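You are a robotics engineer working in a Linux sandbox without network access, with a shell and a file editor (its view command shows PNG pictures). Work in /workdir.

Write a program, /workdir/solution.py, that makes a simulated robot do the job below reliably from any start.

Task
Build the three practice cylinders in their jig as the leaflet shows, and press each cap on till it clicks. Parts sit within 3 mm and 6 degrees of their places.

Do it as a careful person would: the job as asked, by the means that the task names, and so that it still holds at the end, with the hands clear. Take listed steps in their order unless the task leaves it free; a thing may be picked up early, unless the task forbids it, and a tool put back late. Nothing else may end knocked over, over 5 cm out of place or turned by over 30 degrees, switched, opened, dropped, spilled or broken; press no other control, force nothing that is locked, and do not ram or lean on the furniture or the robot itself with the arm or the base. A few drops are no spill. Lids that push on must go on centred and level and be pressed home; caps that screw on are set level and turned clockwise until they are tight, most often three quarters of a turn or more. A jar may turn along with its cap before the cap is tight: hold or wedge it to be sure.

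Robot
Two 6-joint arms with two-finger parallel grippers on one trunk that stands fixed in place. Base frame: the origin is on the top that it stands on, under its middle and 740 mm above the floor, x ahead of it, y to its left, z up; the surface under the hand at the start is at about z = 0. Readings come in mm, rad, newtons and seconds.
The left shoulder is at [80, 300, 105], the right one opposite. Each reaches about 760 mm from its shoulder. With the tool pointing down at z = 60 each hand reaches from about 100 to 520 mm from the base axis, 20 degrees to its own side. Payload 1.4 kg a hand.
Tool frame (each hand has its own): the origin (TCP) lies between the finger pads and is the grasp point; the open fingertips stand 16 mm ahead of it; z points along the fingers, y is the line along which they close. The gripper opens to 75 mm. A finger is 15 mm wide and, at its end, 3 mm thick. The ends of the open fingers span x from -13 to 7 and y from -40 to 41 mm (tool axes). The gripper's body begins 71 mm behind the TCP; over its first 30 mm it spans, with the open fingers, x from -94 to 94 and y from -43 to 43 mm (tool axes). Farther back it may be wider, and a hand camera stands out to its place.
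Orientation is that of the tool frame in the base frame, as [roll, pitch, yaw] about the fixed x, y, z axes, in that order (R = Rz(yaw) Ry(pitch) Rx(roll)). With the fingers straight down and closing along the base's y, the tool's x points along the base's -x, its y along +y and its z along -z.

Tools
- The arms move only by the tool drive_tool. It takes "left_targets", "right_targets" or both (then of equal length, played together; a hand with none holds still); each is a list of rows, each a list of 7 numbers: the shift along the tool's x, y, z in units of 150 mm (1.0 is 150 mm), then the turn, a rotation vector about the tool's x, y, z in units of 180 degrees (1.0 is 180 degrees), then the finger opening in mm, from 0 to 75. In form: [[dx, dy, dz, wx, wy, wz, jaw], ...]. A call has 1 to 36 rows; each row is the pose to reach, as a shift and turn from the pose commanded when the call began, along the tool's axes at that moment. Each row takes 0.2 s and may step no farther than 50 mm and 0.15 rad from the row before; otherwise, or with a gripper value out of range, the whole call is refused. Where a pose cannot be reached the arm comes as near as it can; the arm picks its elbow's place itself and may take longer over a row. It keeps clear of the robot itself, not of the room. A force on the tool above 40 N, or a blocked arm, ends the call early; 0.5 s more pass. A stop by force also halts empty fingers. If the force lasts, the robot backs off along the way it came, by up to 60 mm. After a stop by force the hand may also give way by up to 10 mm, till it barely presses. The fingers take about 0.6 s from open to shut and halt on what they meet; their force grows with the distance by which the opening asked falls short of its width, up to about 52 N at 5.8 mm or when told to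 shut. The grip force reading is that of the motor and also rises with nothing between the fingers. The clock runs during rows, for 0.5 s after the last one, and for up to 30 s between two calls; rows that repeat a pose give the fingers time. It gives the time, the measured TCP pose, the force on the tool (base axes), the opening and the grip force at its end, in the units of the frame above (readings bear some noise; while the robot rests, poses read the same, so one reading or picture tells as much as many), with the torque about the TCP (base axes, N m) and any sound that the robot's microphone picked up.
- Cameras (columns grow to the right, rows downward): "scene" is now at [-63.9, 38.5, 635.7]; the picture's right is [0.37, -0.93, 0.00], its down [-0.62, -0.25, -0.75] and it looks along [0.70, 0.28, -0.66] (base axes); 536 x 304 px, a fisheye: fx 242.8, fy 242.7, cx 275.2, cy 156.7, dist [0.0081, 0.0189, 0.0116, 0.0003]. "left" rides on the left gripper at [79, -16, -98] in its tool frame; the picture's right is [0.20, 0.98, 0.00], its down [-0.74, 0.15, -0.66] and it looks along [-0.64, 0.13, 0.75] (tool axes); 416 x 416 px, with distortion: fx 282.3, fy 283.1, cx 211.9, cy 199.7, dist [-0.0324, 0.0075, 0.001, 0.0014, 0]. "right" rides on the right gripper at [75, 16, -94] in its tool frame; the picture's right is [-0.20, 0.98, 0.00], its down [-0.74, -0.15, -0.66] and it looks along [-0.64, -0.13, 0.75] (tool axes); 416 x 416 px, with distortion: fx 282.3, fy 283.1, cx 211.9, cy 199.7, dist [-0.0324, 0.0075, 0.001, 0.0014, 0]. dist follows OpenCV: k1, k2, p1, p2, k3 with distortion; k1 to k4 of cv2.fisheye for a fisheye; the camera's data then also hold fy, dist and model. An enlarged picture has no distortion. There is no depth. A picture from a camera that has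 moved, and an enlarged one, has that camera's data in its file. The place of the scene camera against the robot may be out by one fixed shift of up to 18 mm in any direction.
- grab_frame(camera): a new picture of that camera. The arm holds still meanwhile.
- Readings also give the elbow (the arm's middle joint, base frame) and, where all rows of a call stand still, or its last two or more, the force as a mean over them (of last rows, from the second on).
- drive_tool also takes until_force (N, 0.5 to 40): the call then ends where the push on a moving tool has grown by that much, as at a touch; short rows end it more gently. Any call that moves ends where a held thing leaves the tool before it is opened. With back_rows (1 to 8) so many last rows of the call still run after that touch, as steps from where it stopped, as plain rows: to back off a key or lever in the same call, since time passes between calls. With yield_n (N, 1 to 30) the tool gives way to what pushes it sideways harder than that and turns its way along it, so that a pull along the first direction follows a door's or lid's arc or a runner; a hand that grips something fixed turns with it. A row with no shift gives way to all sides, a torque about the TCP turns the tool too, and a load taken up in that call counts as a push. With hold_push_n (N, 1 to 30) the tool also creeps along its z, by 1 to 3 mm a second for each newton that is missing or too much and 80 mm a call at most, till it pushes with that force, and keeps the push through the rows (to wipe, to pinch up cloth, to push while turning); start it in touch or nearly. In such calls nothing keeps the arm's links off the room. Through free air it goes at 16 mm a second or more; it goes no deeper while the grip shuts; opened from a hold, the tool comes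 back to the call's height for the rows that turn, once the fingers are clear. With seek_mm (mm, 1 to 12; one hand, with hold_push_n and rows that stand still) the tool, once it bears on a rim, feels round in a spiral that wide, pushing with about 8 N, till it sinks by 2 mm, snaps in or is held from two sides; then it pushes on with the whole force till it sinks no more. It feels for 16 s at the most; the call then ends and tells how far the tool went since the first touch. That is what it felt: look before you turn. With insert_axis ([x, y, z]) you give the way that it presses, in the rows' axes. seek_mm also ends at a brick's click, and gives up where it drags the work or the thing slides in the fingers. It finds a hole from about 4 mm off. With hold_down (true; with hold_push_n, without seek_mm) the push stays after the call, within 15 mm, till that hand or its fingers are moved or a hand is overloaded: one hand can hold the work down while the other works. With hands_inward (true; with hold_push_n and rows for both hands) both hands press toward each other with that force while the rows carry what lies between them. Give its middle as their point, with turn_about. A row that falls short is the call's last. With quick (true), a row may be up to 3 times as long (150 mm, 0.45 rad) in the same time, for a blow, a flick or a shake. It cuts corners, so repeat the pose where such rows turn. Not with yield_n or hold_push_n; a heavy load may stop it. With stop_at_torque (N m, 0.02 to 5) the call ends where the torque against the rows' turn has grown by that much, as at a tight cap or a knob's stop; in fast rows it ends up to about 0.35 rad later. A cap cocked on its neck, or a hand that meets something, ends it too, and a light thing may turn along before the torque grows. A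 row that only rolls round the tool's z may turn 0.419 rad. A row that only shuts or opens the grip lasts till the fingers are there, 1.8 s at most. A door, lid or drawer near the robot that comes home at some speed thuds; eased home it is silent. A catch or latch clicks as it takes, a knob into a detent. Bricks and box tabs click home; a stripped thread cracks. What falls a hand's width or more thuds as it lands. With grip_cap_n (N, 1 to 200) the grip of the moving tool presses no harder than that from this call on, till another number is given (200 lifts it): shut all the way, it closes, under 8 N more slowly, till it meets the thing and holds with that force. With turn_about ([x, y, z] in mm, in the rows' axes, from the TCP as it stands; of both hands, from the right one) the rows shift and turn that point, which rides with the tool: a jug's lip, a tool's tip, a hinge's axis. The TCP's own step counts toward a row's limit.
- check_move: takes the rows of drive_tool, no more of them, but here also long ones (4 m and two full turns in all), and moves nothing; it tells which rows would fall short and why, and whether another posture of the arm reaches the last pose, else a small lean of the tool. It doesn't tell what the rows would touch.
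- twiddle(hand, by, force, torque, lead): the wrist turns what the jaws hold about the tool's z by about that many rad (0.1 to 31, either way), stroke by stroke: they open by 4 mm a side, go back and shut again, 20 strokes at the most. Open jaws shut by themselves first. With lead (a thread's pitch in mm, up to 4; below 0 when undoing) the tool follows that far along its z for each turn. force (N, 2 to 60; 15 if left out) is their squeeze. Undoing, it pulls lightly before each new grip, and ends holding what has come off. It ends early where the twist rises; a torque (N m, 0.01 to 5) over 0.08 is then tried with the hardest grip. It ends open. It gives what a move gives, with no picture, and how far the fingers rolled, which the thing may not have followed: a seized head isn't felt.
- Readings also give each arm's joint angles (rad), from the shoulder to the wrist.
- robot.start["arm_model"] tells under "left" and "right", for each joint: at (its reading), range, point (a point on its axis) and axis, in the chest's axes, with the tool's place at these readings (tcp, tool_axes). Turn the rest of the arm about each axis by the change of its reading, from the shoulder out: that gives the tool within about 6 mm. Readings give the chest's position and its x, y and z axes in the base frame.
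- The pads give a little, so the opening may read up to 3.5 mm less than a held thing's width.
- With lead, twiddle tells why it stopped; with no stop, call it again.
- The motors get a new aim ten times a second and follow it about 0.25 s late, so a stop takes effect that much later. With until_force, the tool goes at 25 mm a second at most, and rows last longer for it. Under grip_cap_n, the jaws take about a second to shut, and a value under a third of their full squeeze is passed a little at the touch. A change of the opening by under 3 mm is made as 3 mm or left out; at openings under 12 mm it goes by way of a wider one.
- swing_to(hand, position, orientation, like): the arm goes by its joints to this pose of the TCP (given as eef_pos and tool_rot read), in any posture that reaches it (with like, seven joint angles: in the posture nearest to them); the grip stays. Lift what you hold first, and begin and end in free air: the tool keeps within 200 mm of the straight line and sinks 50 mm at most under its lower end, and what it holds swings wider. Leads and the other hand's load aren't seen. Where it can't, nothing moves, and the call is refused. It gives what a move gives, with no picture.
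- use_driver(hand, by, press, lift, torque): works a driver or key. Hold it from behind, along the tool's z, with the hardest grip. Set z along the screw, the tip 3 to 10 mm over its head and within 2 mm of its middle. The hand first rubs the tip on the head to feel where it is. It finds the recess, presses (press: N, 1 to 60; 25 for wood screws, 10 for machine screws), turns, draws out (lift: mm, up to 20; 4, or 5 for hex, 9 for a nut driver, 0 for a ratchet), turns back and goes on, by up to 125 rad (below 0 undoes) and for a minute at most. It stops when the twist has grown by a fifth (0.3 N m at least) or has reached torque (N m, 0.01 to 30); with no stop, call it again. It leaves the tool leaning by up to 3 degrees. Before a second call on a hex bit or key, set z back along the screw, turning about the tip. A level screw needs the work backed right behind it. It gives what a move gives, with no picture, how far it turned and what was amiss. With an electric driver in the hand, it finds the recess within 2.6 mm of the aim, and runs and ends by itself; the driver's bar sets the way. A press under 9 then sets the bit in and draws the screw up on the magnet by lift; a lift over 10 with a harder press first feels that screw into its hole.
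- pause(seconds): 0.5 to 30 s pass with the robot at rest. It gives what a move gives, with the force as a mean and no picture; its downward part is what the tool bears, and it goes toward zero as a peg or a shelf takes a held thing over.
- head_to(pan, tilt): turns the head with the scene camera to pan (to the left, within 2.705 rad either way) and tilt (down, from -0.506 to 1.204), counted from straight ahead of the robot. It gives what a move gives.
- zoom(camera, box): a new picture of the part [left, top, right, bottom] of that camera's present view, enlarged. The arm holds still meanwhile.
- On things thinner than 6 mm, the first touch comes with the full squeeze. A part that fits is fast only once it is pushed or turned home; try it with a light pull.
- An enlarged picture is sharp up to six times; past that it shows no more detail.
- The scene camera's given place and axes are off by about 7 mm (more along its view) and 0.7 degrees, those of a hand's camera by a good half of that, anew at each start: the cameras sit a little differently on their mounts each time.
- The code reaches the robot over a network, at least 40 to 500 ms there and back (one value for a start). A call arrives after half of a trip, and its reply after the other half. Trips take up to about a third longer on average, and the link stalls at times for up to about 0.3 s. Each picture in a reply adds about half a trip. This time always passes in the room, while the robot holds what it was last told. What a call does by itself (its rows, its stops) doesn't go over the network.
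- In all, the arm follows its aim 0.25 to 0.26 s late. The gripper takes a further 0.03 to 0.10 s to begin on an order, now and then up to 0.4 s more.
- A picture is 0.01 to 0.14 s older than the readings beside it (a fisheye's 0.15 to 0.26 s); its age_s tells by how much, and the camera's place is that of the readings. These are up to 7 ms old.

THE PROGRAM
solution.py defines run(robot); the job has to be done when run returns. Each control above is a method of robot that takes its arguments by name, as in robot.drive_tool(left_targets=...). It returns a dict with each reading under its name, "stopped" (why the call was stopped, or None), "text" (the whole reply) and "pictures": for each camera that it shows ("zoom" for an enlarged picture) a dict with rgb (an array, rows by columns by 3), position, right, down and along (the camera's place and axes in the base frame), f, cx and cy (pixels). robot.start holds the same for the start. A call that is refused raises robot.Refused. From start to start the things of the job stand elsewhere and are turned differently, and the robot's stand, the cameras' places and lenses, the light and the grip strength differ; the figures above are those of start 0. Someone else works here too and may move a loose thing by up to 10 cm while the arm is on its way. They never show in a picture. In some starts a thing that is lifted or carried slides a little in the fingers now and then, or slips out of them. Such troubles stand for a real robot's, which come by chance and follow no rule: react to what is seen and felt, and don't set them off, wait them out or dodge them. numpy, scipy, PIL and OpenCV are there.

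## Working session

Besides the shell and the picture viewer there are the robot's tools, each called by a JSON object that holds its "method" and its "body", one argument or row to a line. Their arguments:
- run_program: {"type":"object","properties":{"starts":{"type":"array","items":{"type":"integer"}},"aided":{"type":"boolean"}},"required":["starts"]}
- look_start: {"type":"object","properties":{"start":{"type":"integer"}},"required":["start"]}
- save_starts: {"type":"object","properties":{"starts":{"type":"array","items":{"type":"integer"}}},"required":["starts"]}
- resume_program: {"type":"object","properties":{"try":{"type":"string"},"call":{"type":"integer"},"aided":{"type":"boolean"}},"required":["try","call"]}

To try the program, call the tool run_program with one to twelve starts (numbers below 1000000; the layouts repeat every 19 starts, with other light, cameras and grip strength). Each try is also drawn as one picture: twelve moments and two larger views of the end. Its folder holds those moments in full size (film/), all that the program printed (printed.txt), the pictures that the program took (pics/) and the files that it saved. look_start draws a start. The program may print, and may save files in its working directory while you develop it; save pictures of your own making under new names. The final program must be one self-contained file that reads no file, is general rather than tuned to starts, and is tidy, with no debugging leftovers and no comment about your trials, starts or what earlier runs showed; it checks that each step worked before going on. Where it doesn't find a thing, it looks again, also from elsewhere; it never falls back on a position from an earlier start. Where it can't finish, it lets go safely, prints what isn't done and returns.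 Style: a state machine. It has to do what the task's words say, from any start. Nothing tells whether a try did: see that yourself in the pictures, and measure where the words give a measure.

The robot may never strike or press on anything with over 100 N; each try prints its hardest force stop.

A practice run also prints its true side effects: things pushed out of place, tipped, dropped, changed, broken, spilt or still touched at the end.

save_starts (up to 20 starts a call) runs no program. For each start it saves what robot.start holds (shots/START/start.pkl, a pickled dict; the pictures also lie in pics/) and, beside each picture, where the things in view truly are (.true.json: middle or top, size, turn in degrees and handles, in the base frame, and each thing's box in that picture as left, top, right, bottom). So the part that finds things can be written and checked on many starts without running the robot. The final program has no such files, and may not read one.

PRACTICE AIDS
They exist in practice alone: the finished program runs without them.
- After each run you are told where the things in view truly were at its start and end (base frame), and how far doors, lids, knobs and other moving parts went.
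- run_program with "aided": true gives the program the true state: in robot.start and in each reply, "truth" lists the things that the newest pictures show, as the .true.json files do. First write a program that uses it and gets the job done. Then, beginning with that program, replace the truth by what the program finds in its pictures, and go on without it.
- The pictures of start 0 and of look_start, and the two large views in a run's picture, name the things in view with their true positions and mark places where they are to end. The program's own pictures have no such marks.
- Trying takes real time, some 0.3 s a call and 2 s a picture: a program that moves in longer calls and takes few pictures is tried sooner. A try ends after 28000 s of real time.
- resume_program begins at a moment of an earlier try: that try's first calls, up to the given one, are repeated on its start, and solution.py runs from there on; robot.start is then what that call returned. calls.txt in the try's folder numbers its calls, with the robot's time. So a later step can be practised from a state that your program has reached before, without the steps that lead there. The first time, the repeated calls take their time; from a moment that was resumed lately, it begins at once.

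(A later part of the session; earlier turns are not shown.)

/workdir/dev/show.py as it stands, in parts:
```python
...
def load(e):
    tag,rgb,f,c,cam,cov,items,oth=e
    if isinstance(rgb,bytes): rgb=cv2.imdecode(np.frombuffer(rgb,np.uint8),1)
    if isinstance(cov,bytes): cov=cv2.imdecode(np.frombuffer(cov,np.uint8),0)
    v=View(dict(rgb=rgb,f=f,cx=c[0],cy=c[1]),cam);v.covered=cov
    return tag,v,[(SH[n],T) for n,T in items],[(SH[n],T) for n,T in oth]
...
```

View /workdir/pics/m.png

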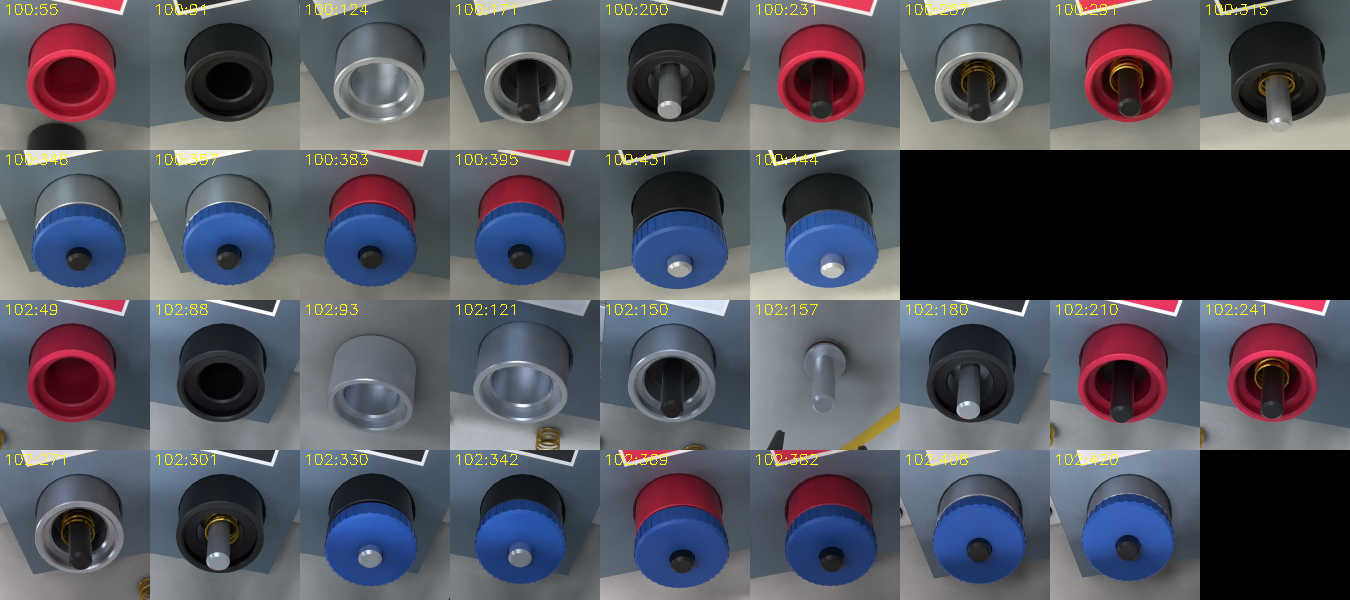

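{"method": "run_program", "body": {
  "starts": [106,107,108,109,110,111,112,113,114,115,116,117]
}}

```text
start 106: the program ran to its end; ended at 542 s after 383 calls; force stops 0; side effects: none; picture: runs/035_start106/film.png
truly, at the start (base frame, mm): cylinder housing middle [391.0, -95.0, 13.0], turned 11.0 degrees; cylinder housing middle [377.0, 246.0, 13.0], turned 68.0 degrees; large piston middle [216.0, 63.0, 19.0], turned -138.0 degrees; cylinder housing middle [178.0, -110.0, 13.0], turned 49.0 degrees; large piston middle [352.0, 141.0, 19.0], turned -91.0 degrees; cylinder cap middle [232.0, -209.0, 7.0], turned 168.0 degrees; cylinder cap middle [437.0, -365.0, 7.0], turned -108.0 degrees; cylinder leaflet middle [608.0, -81.0, 133.0], turned -89.0 degrees; seal plate middle [280.0, -590.0, 12.0], turned -90.0 degrees; solenoid valve middle [370.0, -652.0, 26.0], turned -90.0 degrees; seal plate middle [280.0, -646.0, 12.0], turned -90.0 degrees; solenoid valve middle [370.0, -710.0, 26.0], turned -90.0 degrees; seal plate middle [280.0, -702.0, 12.0], turned -90.0 degrees
truly, at the end (base frame, mm): cylinder housing middle [333.0, -70.0, 19.0], turned -4.0 degrees; cylinder housing middle [333.0, -140.0, 19.0], turned 54.0 degrees; cylinder housing middle [333.0, -211.0, 19.0], turned -11.0 degrees; large piston middle [333.0, -140.0, 28.0], turned -106.0 degrees; cylinder cap middle [333.0, -140.0, 34.0], turned 153.0 degrees; cylinder cap middle [333.0, -70.0, 34.0], turned -93.0 degrees; cylinder cap middle [333.0, -211.0, 34.0], turned 153.0 degrees; seal plate middle [280.0, -534.0, 12.0], turned -90.0 degrees; blanking block middle [370.0, -536.0, 14.0], turned -90.0 degrees; seal plate middle [280.0, -590.0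, 12.0], turned -90.0 degrees; solenoid valve middle [370.0, -594.0, 26.0], turned -90.0 degrees; seal plate middle [280.0, -646.0, 12.0], turned -90.0 degrees; valve coil middle [450.0, -600.0, 14.0], turned -90.0 degrees; solenoid valve middle [370.0, -652.0, 26.0], turned -90.0 degrees
Done: silver housing of the silver cylinder
Done: black housing of the black cylinder
Done: red housing of the red cylinder
Done: large piston of the silver cylinder
Done: small piston of the black cylinder
Done: large piston of the red cylinder
Done: spring of the silver cylinder
Done: spring of the black cylinder
Done: spring of the red cylinder
Done: cap of the silver cylinder
Done: cap of the black cylinder
Done: cap of the red cylinder

start 107: the program ran to its end; ended at 474 s after 407 calls; force stops 0; side effects: none; picture: runs/035_start107/film.png
truly, at the start (base frame, mm): cylinder housing middle [216.0, 198.0, 13.0], turned 13.0 degrees; small piston middle [424.0, 170.0, 19.0], turned 164.0 degrees; cylinder housing middle [550.0, 353.0, 13.0], turned 94.0 degrees; large piston middle [360.0, 236.0, 19.0], turned 66.0 degrees; cylinder housing middle [225.0, 129.0, 13.0], turned 98.0 degrees; large piston middle [294.0, 397.0, 19.0], turned 87.0 degrees; cylinder cap middle [224.0, 35.0, 7.0], turned -11.0 degrees; cylinder cap middle [466.0, 117.0, 7.0], turned 176.0 degrees; cylinder cap middle [392.0, -64.0, 7.0], turned 123.0 degrees; blanking block middle [370.0, -336.0, 14.0], turned -90.0 degrees; solenoid valve middle [370.0, -394.0, 26.0], turned -90.0 degrees; valve coil middle [450.0, -400.0, 14.0], turned -90.0 degrees; seal plate middle [280.0, -334.0, 12.0], turned -90.0 degrees; seal plate middle [280.0, -390.0, 12.0], turned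 -90.0 degrees; solenoid valve middle [370.0, -452.0, 26.0], turned -90.0 degrees; valve coil middle [450.0, -460.0, 14.0], turned -90.0 degrees
truly, at the end (base frame, mm): cylinder housing middle [333.0, 129.0, 19.0], turned 9.0 degrees; small piston middle [333.0, 129.0, 28.0], turned 165.0 degrees; cylinder housing middle [333.0, 60.0, 19.0], turned 92.0 degrees; large piston middle [332.0, -10.0, 28.0], turned 80.0 degrees; cylinder housing middle [333.0, -10.0, 19.0], turned 143.0 degrees; large piston middle [333.0, 59.0, 28.0], turned 57.0 degrees; cylinder cap middle [333.0, 129.0, 34.0], turned 49.0 degrees; cylinder cap middle [333.0, 60.0, 34.0], turned -168.0 degrees; cylinder cap middle [333.0, -10.0, 34.0], turned 105.0 degrees; seal plate middle [280.0, -390.0, 12.0], turned -90.0 degrees; seal plate middle [280.0, -334.0, 12.0], turned -90.0 degrees; seal plate middle [280.0, -446.0, 12.0], turned -90.0 degrees; solenoid valve middle [370.0, -394.0, 26.0], turned -90.0 degrees; blanking block middle [370.0, -336.0, 14.0], turned -90.0 degrees; solenoid valve middle [370.0, -452.0, 26.0], turned -90.0 degrees; seal plate middle [280.0, -502.0, 12.0], turned -90.0 degrees
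Done: silver housing of the silver cylinder
Trouble in 'align': the black housing has shifted in the fingers
Done: black housing of the black cylinder
Done: red housing of the red cylinder
Done: small piston of the black cylinder
Trouble in 'approach': the large piston is not where it was
Done: large piston of the silver cylinder
Done: large piston of the red cylinder
Done: spring of the black cylinder
Done: spring of the silver cylinder
Done: spring of the red cylinder
Done: cap of the black cylinder
Done: cap of the silver cylinder
Done: cap of the red cylinder

start 108: the program ran to its end; ended at 449 s after 401 calls; force stops 0; side effects: none; picture: runs/035_start108/film.png
truly, at the start (base frame, mm): cylinder housing middle [442.0, 139.0, 13.0], turned -23.0 degrees; small piston middle [259.0, -26.0, 19.0], turned -16.0 degrees; cylinder housing middle [343.0, 196.0, 13.0], turned -66.0 degrees; large piston middle [405.0, -114.0, 19.0], turned 150.0 degrees; cylinder housing middle [454.0, -265.0, 13.0], turned -179.0 degrees; large piston middle [263.0, -203.0, 19.0], turned 102.0 degrees; piston spring middle [478.0, -319.0, 6.0], turned -146.0 degrees; cylinder cap middle [166.0, -24.0, 7.0], turned 12.0 degrees; cylinder cap middle [178.0, -354.0, 7.0], turned 104.0 degrees; cylinder cap middle [336.0, -338.0, 7.0], turned -79.0 degrees; blanking block middle [370.0, -486.0, 14.0], turned -90.0 degrees; valve coil middle [450.0, -550.0, 14.0], turned -90.0 degrees; seal plate middle [280.0, -596.0, 12.0], turned -90.0 degrees; cylinder leaflet middle [647.0, 15.0, 133.0], turned -90.0 degrees; solenoid valve middle [370.0, -660.0, 26.0], turned -90.0 degrees; seal plate middle [280.0, -652.0, 12.0], turned -90.0 degrees
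truly, at the end (base frame, mm): cylinder housing middle [333.0, -21.0, 19.0], turned -10.0 degrees; cylinder housing middle [333.0, -90.0, 19.0], turned -65.0 degrees; cylinder housing middle [333.0, -160.0, 19.0], turned -179.0 degrees; large piston middle [333.0, -161.0, 28.0], turned 73.0 degrees; cylinder cap middle [333.0, -21.0, 34.0], turned 87.0 degrees; cylinder cap middle [333.0, -160.0, 34.0], turned 178.0 degrees; cylinder cap middle [333.0, -90.0, 34.0], turned -77.0 degrees; seal plate middle [280.0, -484.0, 12.0], turned -90.0 degrees; blanking block middle [370.0, -486.0, 14.0], turned -90.0 degrees; seal plate middle [280.0, -540.0, 12.0], turned -90.0 degrees; solenoid valve middle [370.0, -544.0, 26.0], turned -90.0 degrees; seal plate middle [280.0, -596.0, 12.0], turned -90.0 degrees; solenoid valve middle [370.0, -602.0, 26.0], turned -90.0 degrees; valve coil middle [450.0, -550.0, 14.0], turned -90.0 degrees; seal plate middle [280.0, -652.0, 12.0], turned -90.0 degrees; valve coil middle [450.0, -610.0, 14.0], turned -90.0 degrees
Done: silver housing of the silver cylinder
Done: black housing of the black cylinder
Done: red housing of the red cylinder
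Done: large piston of the red cylinder
Done: small piston of the black cylinder
Done: large piston of the silver cylinder
Done: spring of the red cylinder
Done: spring of the silver cylinder
Done: spring of the black cylinder
Done: cap of the black cylinder
Done: cap of the red cylinder
Done: cap of the silver cylinder

start 109: the program ran to its end; ended at 502 s after 397 calls; force stops 0; side effects: none; picture: runs/035_start109/film.png
truly, at the start (base frame, mm): cylinder housing middle [326.0, 304.0, 13.0], turned 146.0 degrees; small piston middle [459.0, 59.0, 19.0], turned -135.0 degrees; cylinder housing middle [181.0, 79.0, 13.0], turned -126.0 degrees; large piston middle [417.0, 392.0, 19.0], turned 149.0 degrees; cylinder housing middle [177.0, -1.0, 13.0], turned -113.0 degrees; large piston middle [203.0, 280.0, 19.0], turned 105.0 degrees; piston spring middle [502.0, 154.0, 6.0], turned -32.0 degrees; cylinder cap middle [409.0, -219.0, 7.0], turned -75.0 degrees; cylinder cap middle [144.0, -270.0, 7.0], turned 171.0 degrees; cylinder cap middle [445.0, -141.0, 7.0], turned -55.0 degrees; blanking block middle [370.0, -386.0, 14.0], turned -90.0 degrees; seal plate middle [280.0, -384.0, 12.0], turned -90.0 degrees; solenoid valve middle [370.0, -444.0, 26.0], turned -90.0 degrees; valve coil middle [450.0, -450.0, 14.0], turned -90.0 degrees; solenoid valve middle [370.0, -502.0, 26.0], turned -90.0 degrees; valve coil middle [450.0, -510.0, 14.0], turned -90.0 degrees
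truly, at the end (base frame, mm): cylinder housing middle [333.0, 80.0, 19.0], turned 146.0 degrees; small piston middle [333.0, 80.0, 28.0], turned -104.0 degrees; cylinder housing middle [333.0, 10.0, 19.0], turned 157.0 degrees; large piston middle [333.0, 10.0, 28.0], turned 134.0 degrees; cylinder housing middle [333.0, -60.0, 19.0], turned 172.0 degrees; piston spring middle [332.0, -61.0, 21.0], turned -32.0 degrees; cylinder cap middle [333.0, -60.0, 34.0], turned -91.0 degrees; cylinder cap middle [333.0, 80.0, 34.0], turned -71.0 degrees; cylinder cap middle [333.0, 10.0, 34.0], turned -84.0 degrees; seal plate middle [280.0, -384.0, 12.0], turned -90.0 degrees; seal plate middle [280.0, -440.0, 12.0], turned -90.0 degrees; blanking block middle [370.0, -386.0, 14.0], turned -90.0 degrees; solenoid valve middle [370.0, -444.0, 26.0], turned -90.0 degrees; seal plate middle [280.0, -496.0, 12.0], turned -90.0 degrees; solenoid valve middle [370.0, -502.0, 26.0], turned -90.0 degrees; seal plate middle [280.0, -552.0, 12.0], turned -90.0 degrees
Done: black housing of the black cylinder
Done: red housing of the red cylinder
Done: silver housing of the silver cylinder
Done: large piston of the red cylinder
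Done: small piston of the black cylinder
Done: large piston of the silver cylinder
Done: spring of the black cylinder
Done: spring of the red cylinder
Done: spring of the silver cylinder
Done: cap of the silver cylinder
Done: cap of the red cylinder
Done: cap of the black cylinder

start 110: the program ran to its end; ended at 547 s after 407 calls; force stops 0; side effects: none; picture: runs/035_start110/film.png
truly, at the start (base frame, mm): cylinder housing middle [379.0, 230.0, 13.0], turned 176.0 degrees; small piston middle [322.0, 260.0, 19.0], turned 133.0 degrees; piston spring middle [581.0, -144.0, 6.0], turned 105.0 degrees; cylinder housing middle [448.0, 202.0, 13.0], turned -13.0 degrees; large piston middle [437.0, 322.0, 19.0], turned -126.0 degrees; piston spring middle [478.0, -101.0, 6.0], turned -97.0 degrees; cylinder housing middle [158.0, -51.0, 13.0], turned 97.0 degrees; large piston middle [491.0, 315.0, 19.0], turned -131.0 degrees; piston spring middle [364.0, -282.0, 6.0], turned -121.0 degrees; cylinder cap middle [351.0, -183.0, 7.0], turned 56.0 degrees; cylinder cap middle [439.0, 25.0, 7.0], turned 31.0 degrees; cylinder cap middle [424.0, -128.0, 7.0], turned -52.0 degrees; blanking block middle [370.0, -336.0, 14.0], turned -90.0 degrees; solenoid valve middle [370.0, -394.0, 26.0], turned -90.0 degrees; valve coil middle [450.0, -400.0, 14.0], turned -90.0 degrees; seal plate middle [280.0, -334.0, 12.0], turned -90.0 degrees
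truly, at the end (base frame, mm): cylinder housing middle [333.0, 130.0, 19.0], turned -170.0 degrees; small piston middle [334.0, 129.0, 28.0], turned 147.0 degrees; cylinder housing middle [333.0, 60.0, 19.0], turned 3.0 degrees; large piston middle [333.0, 60.0, 28.0], turned -126.0 degrees; cylinder housing middle [333.0, -10.0, 19.0], turned 173.0 degrees; large piston middle [333.0, -11.0, 28.0], turned -130.0 degrees; cylinder cap middle [333.0, 60.0, 34.0], turned 26.0 degrees; cylinder cap middle [333.0, 130.0, 34.0], turned 62.0 degrees; cylinder cap middle [333.0, -10.0, 34.0], turned -83.0 degrees; seal plate middle [280.0, -334.0, 12.0], turned -90.0 degrees; seal plate middle [280.0, -390.0, 12.0], turned -90.0 degrees; blanking block middle [370.0, -336.0, 14.0], turned -90.0 degrees; solenoid valve middle [370.0, -394.0, 26.0], turned -90.0 degrees; seal plate middle [280.0, -446.0, 12.0], turned -90.0 degrees; solenoid valve middle [370.0, -452.0, 26.0], turned -90.0 degrees; seal plate middle [280.0, -502.0, 12.0], turned -90.0 degrees
Done: red housing of the red cylinder
Done: silver housing of the silver cylinder
Done: black housing of the black cylinder
Done: large piston of the red cylinder
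Done: small piston of the black cylinder
Done: large piston of the silver cylinder
Trouble in 'approach': the spring is not where it was
Done: spring of the silver cylinder
Done: spring of the red cylinder
Done: spring of the black cylinder
Done: cap of the silver cylinder
Done: cap of the red cylinder
Done: cap of the black cylinder

start 111: the program ran to its end; ended at 448 s after 387 calls; force stops 0; side effects: none; picture: runs/035_start111/film.png
truly, at the start (base frame, mm): cylinder housing middle [392.0, 330.0, 13.0], turned -159.0 degrees; small piston middle [426.0, 217.0, 19.0], turned 176.0 degrees; piston spring middle [331.0, -193.0, 6.0], turned -58.0 degrees; cylinder housing middle [246.0, 222.0, 13.0], turned 174.0 degrees; cylinder housing middle [147.0, 84.0, 13.0], turned -42.0 degrees; large piston middle [473.0, 344.0, 19.0], turned 78.0 degrees; cylinder cap middle [436.0, -181.0, 7.0], turned 179.0 degrees; cylinder cap middle [255.0, -7.0, 7.0], turned -165.0 degrees; cylinder cap middle [385.0, 168.0, 7.0], turned -11.0 degrees; blanking block middle [370.0, -286.0, 14.0], turned -90.0 degrees; solenoid valve middle [370.0, -344.0, 26.0], turned -90.0 degrees; valve coil middle [450.0, -350.0, 14.0], turned -90.0 degrees; solenoid valve middle [370.0, -402.0, 26.0], turned -90.0 degrees; seal plate middle [280.0, -284.0, 12.0], turned -90.0 degrees; valve coil middle [450.0, -410.0, 14.0], turned -90.0 degrees; seal plate middle [280.0, -340.0, 12.0], turned -90.0 degrees
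truly, at the end (base frame, mm): cylinder housing middle [333.0, 180.0, 19.0], turned -160.0 degrees; small piston middle [333.0, 180.0, 28.0], turned -169.0 degrees; cylinder housing middle [333.0, 110.0, 19.0], turned -172.0 degrees; cylinder housing middle [333.0, 40.0, 19.0], turned -120.0 degrees; large piston middle [333.0, 110.0, 28.0], turned 78.0 degrees; cylinder cap middle [333.0, 40.0, 34.0], turned 164.0 degrees; cylinder cap middle [333.0, 180.0, 34.0], turned -151.0 degrees; cylinder cap middle [333.0, 110.0, 34.0], turned -12.0 degrees; seal plate middle [280.0, -340.0, 12.0], turned -90.0 degrees; seal plate middle [280.0, -396.0, 12.0], turned -90.0 degrees; seal plate middle [280.0, -284.0, 12.0], turned -90.0 degrees; seal plate middle [280.0, -452.0, 12.0], turned -90.0 degrees; solenoid valve middle [370.0, -344.0, 26.0], turned -90.0 degrees; solenoid valve middle [370.0, -402.0, 26.0], turned -90.0 degrees; blanking block middle [370.0, -286.0, 14.0], turned -90.0 degrees; solenoid valve middle [370.0, -460.0, 26.0], turned -90.0 degrees
Done: silver housing of the silver cylinder
Done: black housing of the black cylinder
Done: red housing of the red cylinder
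Done: small piston of the black cylinder
Done: large piston of the red cylinder
Done: large piston of the silver cylinder
Done: spring of the black cylinder
Done: spring of the silver cylinder
Done: spring of the red cylinder
Done: cap of the silver cylinder
Done: cap of the red cylinder
Done: cap of the black cylinder

start 112: the program ran to its end; ended at 504 s after 422 calls; force stops 0; side effects: none; picture: runs/035_start112/film.png
truly, at the start (base frame, mm): cylinder housing middle [431.0, -182.0, 13.0], turned 11.0 degrees; small piston middle [361.0, 291.0, 19.0], turned 18.0 degrees; cylinder housing middle [492.0, -41.0, 13.0], turned -162.0 degrees; large piston middle [491.0, 153.0, 19.0], turned -85.0 degrees; cylinder housing middle [259.0, 3.0, 13.0], turned -57.0 degrees; large piston middle [131.0, 233.0, 19.0], turned -167.0 degrees; piston spring middle [367.0, -291.0, 6.0], turned 108.0 degrees; cylinder cap middle [190.0, -239.0, 7.0], turned -19.0 degrees; cylinder cap middle [211.0, -99.0, 7.0], turned -36.0 degrees; cylinder cap middle [349.0, -236.0, 7.0], turned 94.0 degrees; blanking block middle [370.0, -436.0, 14.0], turned -90.0 degrees; seal plate middle [280.0, -434.0, 12.0], turned -90.0 degrees; solenoid valve middle [370.0, -494.0, 26.0], turned -90.0 degrees; valve coil middle [450.0, -500.0, 14.0], turned -90.0 degrees; valve coil middle [450.0, -560.0, 14.0], turned -90.0 degrees; seal plate middle [280.0, -546.0, 12.0], turned -90.0 degrees
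truly, at the end (base frame, mm): cylinder housing middle [333.0, 30.0, 19.0], turned -3.0 degrees; small piston middle [332.0, 30.0, 28.0], turned 41.0 degrees; cylinder housing middle [333.0, -40.0, 19.0], turned -177.0 degrees; large piston middle [333.0, -40.0, 28.0], turned -85.0 degrees; cylinder housing middle [333.0, -110.0, 19.0], turned -72.0 degrees; large piston middle [333.0, -111.0, 28.0], turned 148.0 degrees; cylinder cap middle [333.0, -110.0, 34.0], turned -4.0 degrees; cylinder cap middle [333.0, -40.0, 34.0], turned 40.0 degrees; cylinder cap middle [333.0, 30.0, 34.0], turned 79.0 degrees; seal plate middle [280.0, -434.0, 12.0], turned -90.0 degrees; blanking block middle [370.0, -436.0, 14.0], turned -90.0 degrees; seal plate middle [280.0, -490.0, 12.0], turned -90.0 degrees; solenoid valve middle [370.0, -494.0, 26.0], turned -90.0 degrees; seal plate middle [280.0, -546.0, 12.0], turned -90.0 degrees; solenoid valve middle [370.0, -552.0, 26.0], turned -90.0 degrees; valve coil middle [450.0, -500.0, 14.0], turned -90.0 degrees
Done: black housing of the black cylinder
Done: silver housing of the silver cylinder
Done: red housing of the red cylinder
Trouble in 'grasp': the small piston does not show plainly
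Done: small piston of the black cylinder
Done: large piston of the red cylinder
Done: large piston of the silver cylinder
Done: spring of the silver cylinder
Done: spring of the black cylinder
Done: spring of the red cylinder
Done: cap of the black cylinder
Done: cap of the red cylinder
Done: cap of the silver cylinder

start 113: the program ran to its end; ended at 452 s after 366 calls; force stops 0; side effects: none; picture: runs/035_start113/film.png
truly, at the start (base frame, mm): cylinder housing middle [502.0, 115.0, 13.0], turned 67.0 degrees; small piston middle [444.0, 192.0, 19.0], turned -160.0 degrees; piston spring middle [402.0, -163.0, 6.0], turned 97.0 degrees; cylinder housing middle [299.0, 192.0, 13.0], turned 167.0 degrees; large piston middle [359.0, 267.0, 19.0], turned -2.0 degrees; cylinder housing middle [258.0, 257.0, 13.0], turned 70.0 degrees; large piston middle [398.0, 346.0, 19.0], turned 151.0 degrees; cylinder cap middle [525.0, -275.0, 7.0], turned 73.0 degrees; cylinder cap middle [283.0, -206.0, 7.0], turned -23.0 degrees; cylinder cap middle [441.0, -79.0, 7.0], turned -175.0 degrees; blanking block middle [370.0, -336.0, 14.0], turned -90.0 degrees; solenoid valve middle [370.0, -394.0, 26.0], turned -90.0 degrees; valve coil middle [450.0, -400.0, 14.0], turned -90.0 degrees; seal plate middle [280.0, -334.0, 12.0], turned -90.0 degrees; seal plate middle [280.0, -390.0, 12.0], turned -90.0 degrees; solenoid valve middle [370.0, -452.0, 26.0], turned -90.0 degrees
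truly, at the end (base frame, mm): cylinder housing middle [333.0, 131.0, 19.0], turned 69.0 degrees; small piston middle [333.0, 130.0, 28.0], turned -145.0 degrees; cylinder housing middle [333.0, 60.0, 19.0], turned -134.0 degrees; large piston middle [333.0, 60.0, 28.0], turned -2.0 degrees; cylinder housing middle [333.0, -10.0, 19.0], turned 70.0 degrees; large piston middle [332.0, -10.0, 28.0], turned 151.0 degrees; cylinder cap middle [333.0, 131.0, 34.0], turned 118.0 degrees; cylinder cap middle [333.0, -10.0, 34.0], turned -39.0 degrees; cylinder cap middle [333.0, 60.0, 34.0], turned 155.0 degrees; seal plate middle [280.0, -390.0, 12.0], turned -90.0 degrees; seal plate middle [280.0, -334.0, 12.0], turned -90.0 degrees; seal plate middle [280.0, -446.0, 12.0], turned -90.0 degrees; solenoid valve middle [370.0, -394.0, 26.0], turned -90.0 degrees; blanking block middle [370.0, -336.0, 14.0], turned -90.0 degrees; solenoid valve middle [370.0, -452.0, 26.0], turned -90.0 degrees; seal plate middle [280.0, -502.0, 12.0], turned -90.0 degrees
Done: silver housing of the silver cylinder
Done: red housing of the red cylinder
Done: black housing of the black cylinder
Done: small piston of the black cylinder
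Done: large piston of the silver cylinder
Done: large piston of the red cylinder
Done: spring of the silver cylinder
Done: spring of the black cylinder
Done: spring of the red cylinder
Done: cap of the silver cylinder
Done: cap of the red cylinder
Done: cap of the black cylinder

start 114: the program ran to its end; ended at 587 s after 383 calls; force stops 0; side effects: none; picture: runs/035_start114/film.png
truly, at the start (base frame, mm): cylinder housing middle [447.0, -104.0, 13.0], turned -80.0 degrees; small piston middle [137.0, 186.0, 19.0], turned 127.0 degrees; cylinder housing middle [318.0, 222.0, 13.0], turned -179.0 degrees; large piston middle [394.0, -183.0, 19.0], turned 141.0 degrees; piston spring middle [409.0, -232.0, 6.0], turned 2.0 degrees; cylinder housing middle [388.0, 175.0, 13.0], turned 95.0 degrees; large piston middle [214.0, 80.0, 19.0], turned 48.0 degrees; piston spring middle [473.0, -208.0, 6.0], turned -165.0 degrees; cylinder cap middle [253.0, -201.0, 7.0], turned -119.0 degrees; cylinder cap middle [156.0, -89.0, 7.0], turned 166.0 degrees; cylinder cap middle [240.0, -119.0, 7.0], turned -33.0 degrees; blanking block middle [370.0, -436.0, 14.0], turned -90.0 degrees; seal plate middle [280.0, -434.0, 12.0], turned -90.0 degrees; solenoid valve middle [370.0, -494.0, 26.0], turned -90.0 degrees; valve coil middle [450.0, -500.0, 14.0], turned -90.0 degrees; cylinder leaflet middle [657.0, 62.0, 133.0], turned -93.0 degrees
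truly, at the end (base frame, mm): cylinder housing middle [333.0, 30.0, 19.0], turned -110.0 degrees; cylinder housing middle [333.0, -40.0, 19.0], turned -163.0 degrees; large piston middle [333.0, -111.0, 28.0], turned 126.0 degrees; cylinder housing middle [333.0, -110.0, 19.0], turned 95.0 degrees; cylinder cap middle [333.0, -110.0, 34.0], turned -142.0 degrees; cylinder cap middle [333.0, -40.0, 34.0], turned -120.0 degrees; cylinder cap middle [333.0, 30.0, 34.0], turned -76.0 degrees; seal plate middle [280.0, -434.0, 12.0], turned -90.0 degrees; blanking block middle [370.0, -436.0, 14.0], turned -90.0 degrees; seal plate middle [280.0, -490.0, 12.0], turned -90.0 degrees; solenoid valve middle [370.0, -494.0, 26.0], turned -90.0 degrees; seal plate middle [280.0, -546.0, 12.0], turned -90.0 degrees; solenoid valve middle [370.0, -552.0, 26.0], turned -90.0 degrees; valve coil middle [450.0, -500.0, 14.0], turned -90.0 degrees; seal plate middle [280.0, -602.0, 12.0], turned -90.0 degrees; solenoid valve middle [370.0, -610.0, 26.0], turned -90.0 degrees
Done: red housing of the red cylinder
Done: black housing of the black cylinder
Done: silver housing of the silver cylinder
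Done: large piston of the silver cylinder
Done: large piston of the red cylinder
Done: small piston of the black cylinder
Done: spring of the silver cylinder
Done: spring of the black cylinder
Done: spring of the red cylinder
Done: cap of the black cylinder
Done: cap of the red cylinder
Done: cap of the silver cylinder

start 115: the program ran to its end; ended at 413 s after 372 calls; force stops 0; side effects: none; picture: runs/035_start115/film.png
truly, at the start (base frame, mm): cylinder housing middle [324.0, 235.0, 13.0], turned 109.0 degrees; small piston middle [286.0, 181.0, 19.0], turned 173.0 degrees; cylinder housing middle [404.0, 159.0, 13.0], turned -86.0 degrees; large piston middle [427.0, 96.0, 19.0], turned 112.0 degrees; cylinder housing middle [255.0, 108.0, 13.0], turned 20.0 degrees; large piston middle [151.0, 245.0, 19.0], turned -79.0 degrees; piston spring middle [316.0, -321.0, 6.0], turned 153.0 degrees; cylinder cap middle [265.0, -201.0, 7.0], turned 88.0 degrees; cylinder cap middle [262.0, -59.0, 7.0], turned -50.0 degrees; cylinder cap middle [433.0, -202.0, 7.0], turned -129.0 degrees; blanking block middle [370.0, -436.0, 14.0], turned -90.0 degrees; seal plate middle [280.0, -434.0, 12.0], turned -90.0 degrees; solenoid valve middle [370.0, -494.0, 26.0], turned -90.0 degrees; valve coil middle [450.0, -500.0, 14.0], turned -90.0 degrees; seal plate middle [280.0, -546.0, 12.0], turned -90.0 degrees; solenoid valve middle [370.0, -610.0, 26.0], turned -90.0 degrees
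truly, at the end (base frame, mm): cylinder housing middle [333.0, 30.0, 19.0], turned 125.0 degrees; cylinder housing middle [333.0, -40.0, 19.0], turned -72.0 degrees; large piston middle [332.0, -110.0, 28.0], turned 112.0 degrees; cylinder housing middle [333.0, -110.0, 19.0], turned -21.0 degrees; cylinder cap middle [333.0, -40.0, 34.0], turned 59.0 degrees; cylinder cap middle [333.0, -110.0, 34.0], turned -48.0 degrees; cylinder cap middle [333.0, 30.0, 34.0], turned -143.0 degrees; seal plate middle [280.0, -434.0, 12.0], turned -90.0 degrees; blanking block middle [370.0, -436.0, 14.0], turned -90.0 degrees; seal plate middle [280.0, -490.0, 12.0], turned -90.0 degrees; solenoid valve middle [370.0, -494.0, 26.0], turned -90.0 degrees; seal plate middle [280.0, -546.0, 12.0], turned -90.0 degrees; solenoid valve middle [370.0, -552.0, 26.0], turned -90.0 degrees; valve coil middle [450.0, -500.0, 14.0], turned -90.0 degrees; seal plate middle [280.0, -602.0, 12.0], turned -90.0 degrees; valve coil middle [450.0, -560.0, 14.0], turned -90.0 degrees
Done: black housing of the black cylinder
Done: red housing of the red cylinder
Trouble in 'grasp': the silver housing does not show plainly
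Done: silver housing of the silver cylinder
Done: small piston of the black cylinder
Done: large piston of the silver cylinder
Done: large piston of the red cylinder
Done: spring of the red cylinder
Done: spring of the black cylinder
Done: spring of the silver cylinder
Done: cap of the black cylinder
Done: cap of the red cylinder
Done: cap of the silver cylinder

start 116: the program ran to its end; ended at 510 s after 373 calls; force stops 0; side effects: none; picture: runs/035_start116/film.png
truly, at the start (base frame, mm): cylinder housing middle [468.0, 105.0, 13.0], turned -28.0 degrees; small piston middle [347.0, 136.0, 19.0], turned 104.0 degrees; piston spring middle [497.0, -332.0, 6.0], turned -37.0 degrees; cylinder housing middle [152.0, 10.0, 13.0], turned 58.0 degrees; large piston middle [430.0, -34.0, 19.0], turned -15.0 degrees; cylinder housing middle [149.0, -183.0, 13.0], turned 123.0 degrees; large piston middle [480.0, 4.0, 19.0], turned 49.0 degrees; piston spring middle [405.0, -242.0, 6.0], turned -27.0 degrees; cylinder cap middle [478.0, -181.0, 7.0], turned -86.0 degrees; cylinder cap middle [265.0, -137.0, 7.0], turned 126.0 degrees; cylinder cap middle [225.0, -343.0, 7.0], turned 36.0 degrees; cylinder leaflet middle [661.0, -264.0, 133.0], turned -90.0 degrees; seal plate middle [280.0, -534.0, 12.0], turned -90.0 degrees; solenoid valve middle [370.0, -594.0, 26.0], turned -90.0 degrees; seal plate middle [280.0, -590.0, 12.0], turned -90.0 degrees; solenoid valve middle [370.0, -652.0, 26.0], turned -90.0 degrees
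truly, at the end (base frame, mm): cylinder housing middle [333.0, -70.0, 19.0], turned 3.0 degrees; cylinder housing middle [333.0, -140.0, 19.0], turned -16.0 degrees; large piston middle [333.0, -211.0, 28.0], turned -45.0 degrees; cylinder housing middle [333.0, -210.0, 19.0], turned 108.0 degrees; cylinder cap middle [333.0, -70.0, 34.0], turned -86.0 degrees; cylinder cap middle [333.0, -210.0, 34.0], turned 127.0 degrees; cylinder cap middle [333.0, -140.0, 34.0], turned 81.0 degrees; seal plate middle [280.0, -534.0, 12.0], turned -90.0 degrees; blanking block middle [370.0, -536.0, 14.0], turned -90.0 degrees; seal plate middle [280.0, -590.0, 12.0], turned -90.0 degrees; solenoid valve middle [370.0, -594.0, 26.0], turned -90.0 degrees; seal plate middle [280.0, -646.0, 12.0], turned -90.0 degrees; valve coil middle [450.0, -600.0, 14.0], turned -90.0 degrees; solenoid valve middle [370.0, -652.0, 26.0], turned -90.0 degrees
Done: red housing of the red cylinder
Done: black housing of the black cylinder
Done: silver housing of the silver cylinder
Done: large piston of the silver cylinder
Done: small piston of the black cylinder
Done: large piston of the red cylinder
Done: spring of the silver cylinder
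Done: spring of the black cylinder
Trouble in 'grasp': the spring does not show plainly
Done: spring of the red cylinder
Done: cap of the black cylinder
Done: cap of the red cylinder
Done: cap of the silver cylinder

start 117: the program ran to its end; ended at 499 s after 379 calls; force stops 0; side effects: none; picture: runs/035_start117/film.png
truly, at the start (base frame, mm): cylinder housing middle [455.0, 162.0, 13.0], turned -173.0 degrees; small piston middle [256.0, -120.0, 19.0], turned 103.0 degrees; cylinder housing middle [424.0, -46.0, 13.0], turned 93.0 degrees; large piston middle [267.0, 109.0, 19.0], turned -18.0 degrees; cylinder housing middle [170.0, 197.0, 13.0], turned 91.0 degrees; large piston middle [120.0, 131.0, 19.0], turned 103.0 degrees; cylinder cap middle [440.0, -257.0, 7.0], turned -96.0 degrees; cylinder cap middle [467.0, -164.0, 7.0], turned 174.0 degrees; cylinder cap middle [315.0, -285.0, 7.0], turned 55.0 degrees; blanking block middle [370.0, -436.0, 14.0], turned -90.0 degrees; seal plate middle [280.0, -434.0, 12.0], turned -90.0 degrees; solenoid valve middle [370.0, -494.0, 26.0], turned -90.0 degrees; valve coil middle [450.0, -500.0, 14.0], turned -90.0 degrees; valve coil middle [450.0, -560.0, 14.0], turned -90.0 degrees; seal plate middle [280.0, -602.0, 12.0], turned -90.0 degrees; cylinder leaflet middle [644.0, -33.0, 133.0], turned -91.0 degrees
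truly, at the end (base frame, mm): cylinder housing middle [333.0, 30.0, 19.0], turned -153.0 degrees; small piston middle [332.0, 30.0, 28.0], turned 58.0 degrees; cylinder housing middle [332.0, -40.0, 19.0], turned 78.0 degrees; cylinder housing middle [333.0, -110.0, 19.0], turned 15.0 degrees; cylinder cap middle [333.0, 30.0, 34.0], turned -98.0 degrees; cylinder cap middle [332.0, -40.0, 34.0], turned 173.0 degrees; cylinder cap middle [333.0, -110.0, 34.0], turned 56.0 degrees; seal plate middle [280.0, -434.0, 12.0], turned -90.0 degrees; blanking block middle [370.0, -436.0, 14.0], turned -90.0 degrees; seal plate middle [280.0, -490.0, 12.0], turned -90.0 degrees; solenoid valve middle [370.0, -494.0, 26.0], turned -90.0 degrees; seal plate middle [280.0, -546.0, 12.0], turned -90.0 degrees; solenoid valve middle [370.0, -552.0, 26.0], turned -90.0 degrees; valve coil middle [450.0, -500.0, 14.0], turned -90.0 degrees; seal plate middle [280.0, -602.0, 12.0], turned -90.0 degrees; valve coil middle [450.0, -560.0, 14.0], turned -90.0 degrees
Done: black housing of the black cylinder
Done: red housing of the red cylinder
Done: silver housing of the silver cylinder
Done: large piston of the red cylinder
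Done: small piston of the black cylinder
Done: large piston of the silver cylinder
Done: spring of the red cylinder
Done: spring of the black cylinder
Done: spring of the silver cylinder
Done: cap of the silver cylinder
Done: cap of the red cylinder
Done: cap of the black cylinder
```

```bash
cd /workdir; cat > /tmp/c3.py <<'EOF'
import glob,json,cv2,numpy as np
rows=[]
for s in range(106,118):
    d=f'/workdir/runs/035_start{s}';fs=sorted(glob.glob(d+'/pics/*_zoom.json'));J=[json.load(open(f)) for f in fs];N=[int(f.split('/')[-1][:3]) for f in fs]
    ims=[]
    for i in range(1,len(fs)):
        if J[i-1]['f']<330 and 600<J[i]['f']<1100 and N[i]==N[i-1]+1 and np.allclose(J[i-1]['position'],J[i]['position'],atol=4) and J[i]['position'][2]<400:
            im=cv2.resize(cv2.imread(fs[i][:-4]+'png'),(150,150),interpolation=cv2.INTER_AREA);cv2.putText(im,f'{s}:{N[i]}',(3,14),0,0.5,(0,255,255),1);ims.append(im)
    print(s,len(ims),end='; ');rows.append(np.hstack(ims[-9:-6]))
cv2.imwrite('/workdir/pics/m.png',np.vstack([np.hstack(rows[i:i+3]) for i in range(0,12,3)]))
d='/workdir/runs/035_start107';fs=[f for f in sorted(glob.glob(d+'/pics/*_zoom.png')) if 55<int(f.split('/')[-1][:3])<135]
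ims=[]
for f in fs:
    im=cv2.resize(cv2.imread(f),(210,210),interpolation=cv2.INTER_AREA);cv2.putText(im,f.split('/')[-1][:3],(3,14),0,0.5,(0,255,255),1);ims.append(im)
ims=ims[:28];ims+=[np.zeros((210,210,3),np.uint8)]*(-len(ims)%7)
cv2.imwrite('/workdir/pics/m2.png',np.vstack([np.hstack(ims[i:i+7]) for i in range(0,len(ims),7)]))
EOF
python3 /tmp/c3.py
```

```text
106 15; 107 15; 108 15; 109 15; 110 15; 111 15; 112 15; 113 16; 114 15; 115 15; 116 15; 117 15; 
```

View /workdir/pics/m.png

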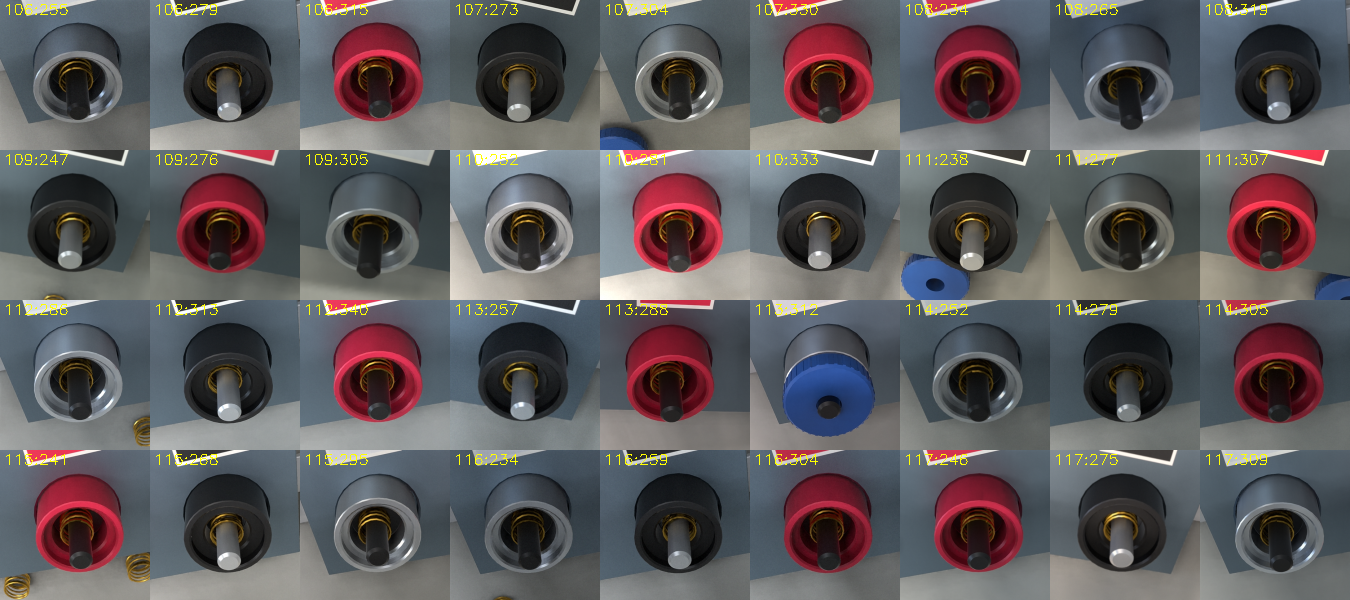

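View /workdir/pics/m2.png

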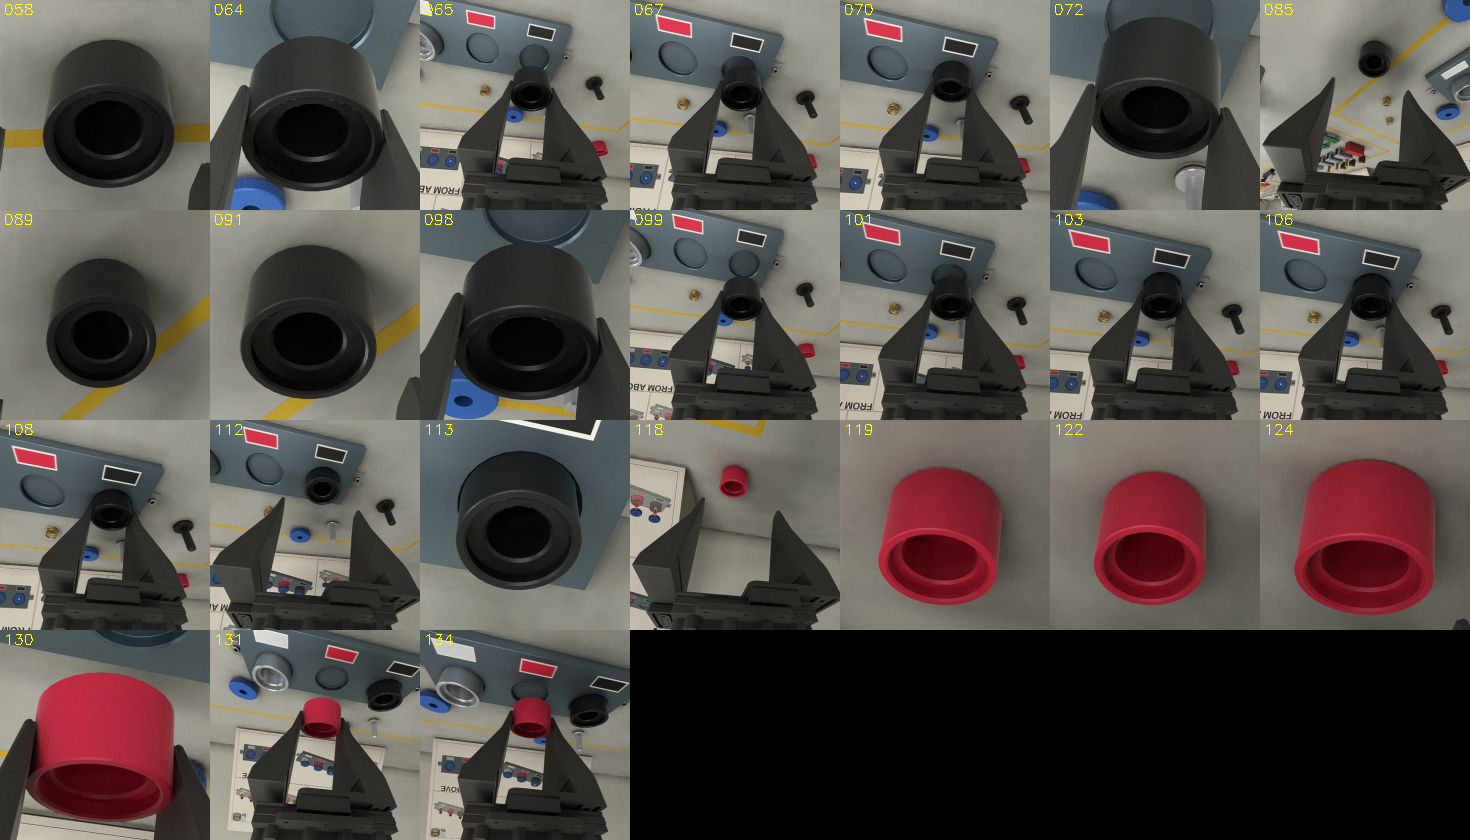

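```bash
cd /workdir && cat > /tmp/c4.py <<'EOF'
import glob,json,cv2,numpy as np
def tile(f,t,k=150):
    im=cv2.resize(cv2.imread(f),(k,k),interpolation=cv2.INTER_AREA);cv2.putText(im,t,(3,14),0,0.5,(0,255,255),1);return im
def load(s):
    fs=sorted(glob.glob(f'/workdir/runs/035_start{s}/pics/*_zoom.json'));return fs,[json.load(open(f)) for f in fs],[int(f.split('/')[-1][:3]) for f in fs]
fs,J,N=load(113)
ims=[tile(fs[i][:-4]+'png',f'113:{N[i]}') for i in range(1,len(fs)) if J[i-1]['f']<330 and 600<J[i]['f']<1100 and N[i]==N[i-1]+1 and np.allclose(J[i-1]['position'],J[i]['position'],atol=4) and J[i]['position'][2]<400]
ims+=[np.zeros((150,150,3),np.uint8)]*(-len(ims)%9)
for s in (112,115,116):
    fs,J,N=load(s);k=[i for i in range(12,len(fs)) if J[i]['position'][2]>500][0]
    ims+=[tile(fs[i][:-4]+'png',f'{s}:{N[i]}') for i in range(k-3,k)]
cv2.imwrite('/workdir/pics/m.png',np.vstack([np.hstack(ims[i:i+9]) for i in range(0,len(ims),9)]))
EOF
python3 /tmp/c4.py; cmp solution.py clean_034.py && cmp solution.py runs/035_start117/solution.py && echo "solution.py is the tested file"; python3 dev/lint.py; grep -h Trouble runs/03[45]*/printed.txt | sed 's/the [a-z]* *\(housing\|piston\|spring\|cap\)/X/' | sort | uniq -c; grep -l Trouble runs/03[45]*/printed.txt | wc -l; grep -c "Not done" runs/03[45]*/printed.txt | grep -v ":0" | wc -l
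```

```text
solution.py is the tested file
unused arg edges fine
unused arg edges eye
unused arg edges fine
[]
      1 Trouble in 'align': X has shifted in the fingers
      5 Trouble in 'approach': X is not where it was
      3 Trouble in 'grasp': X does not show plainly
8
0
```

View /workdir/pics/m.png

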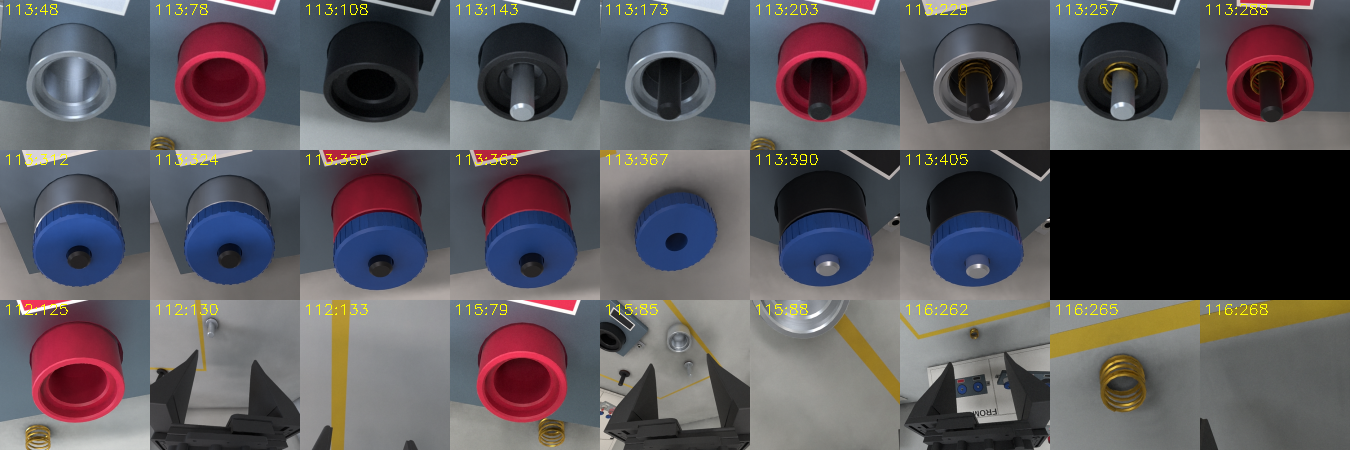

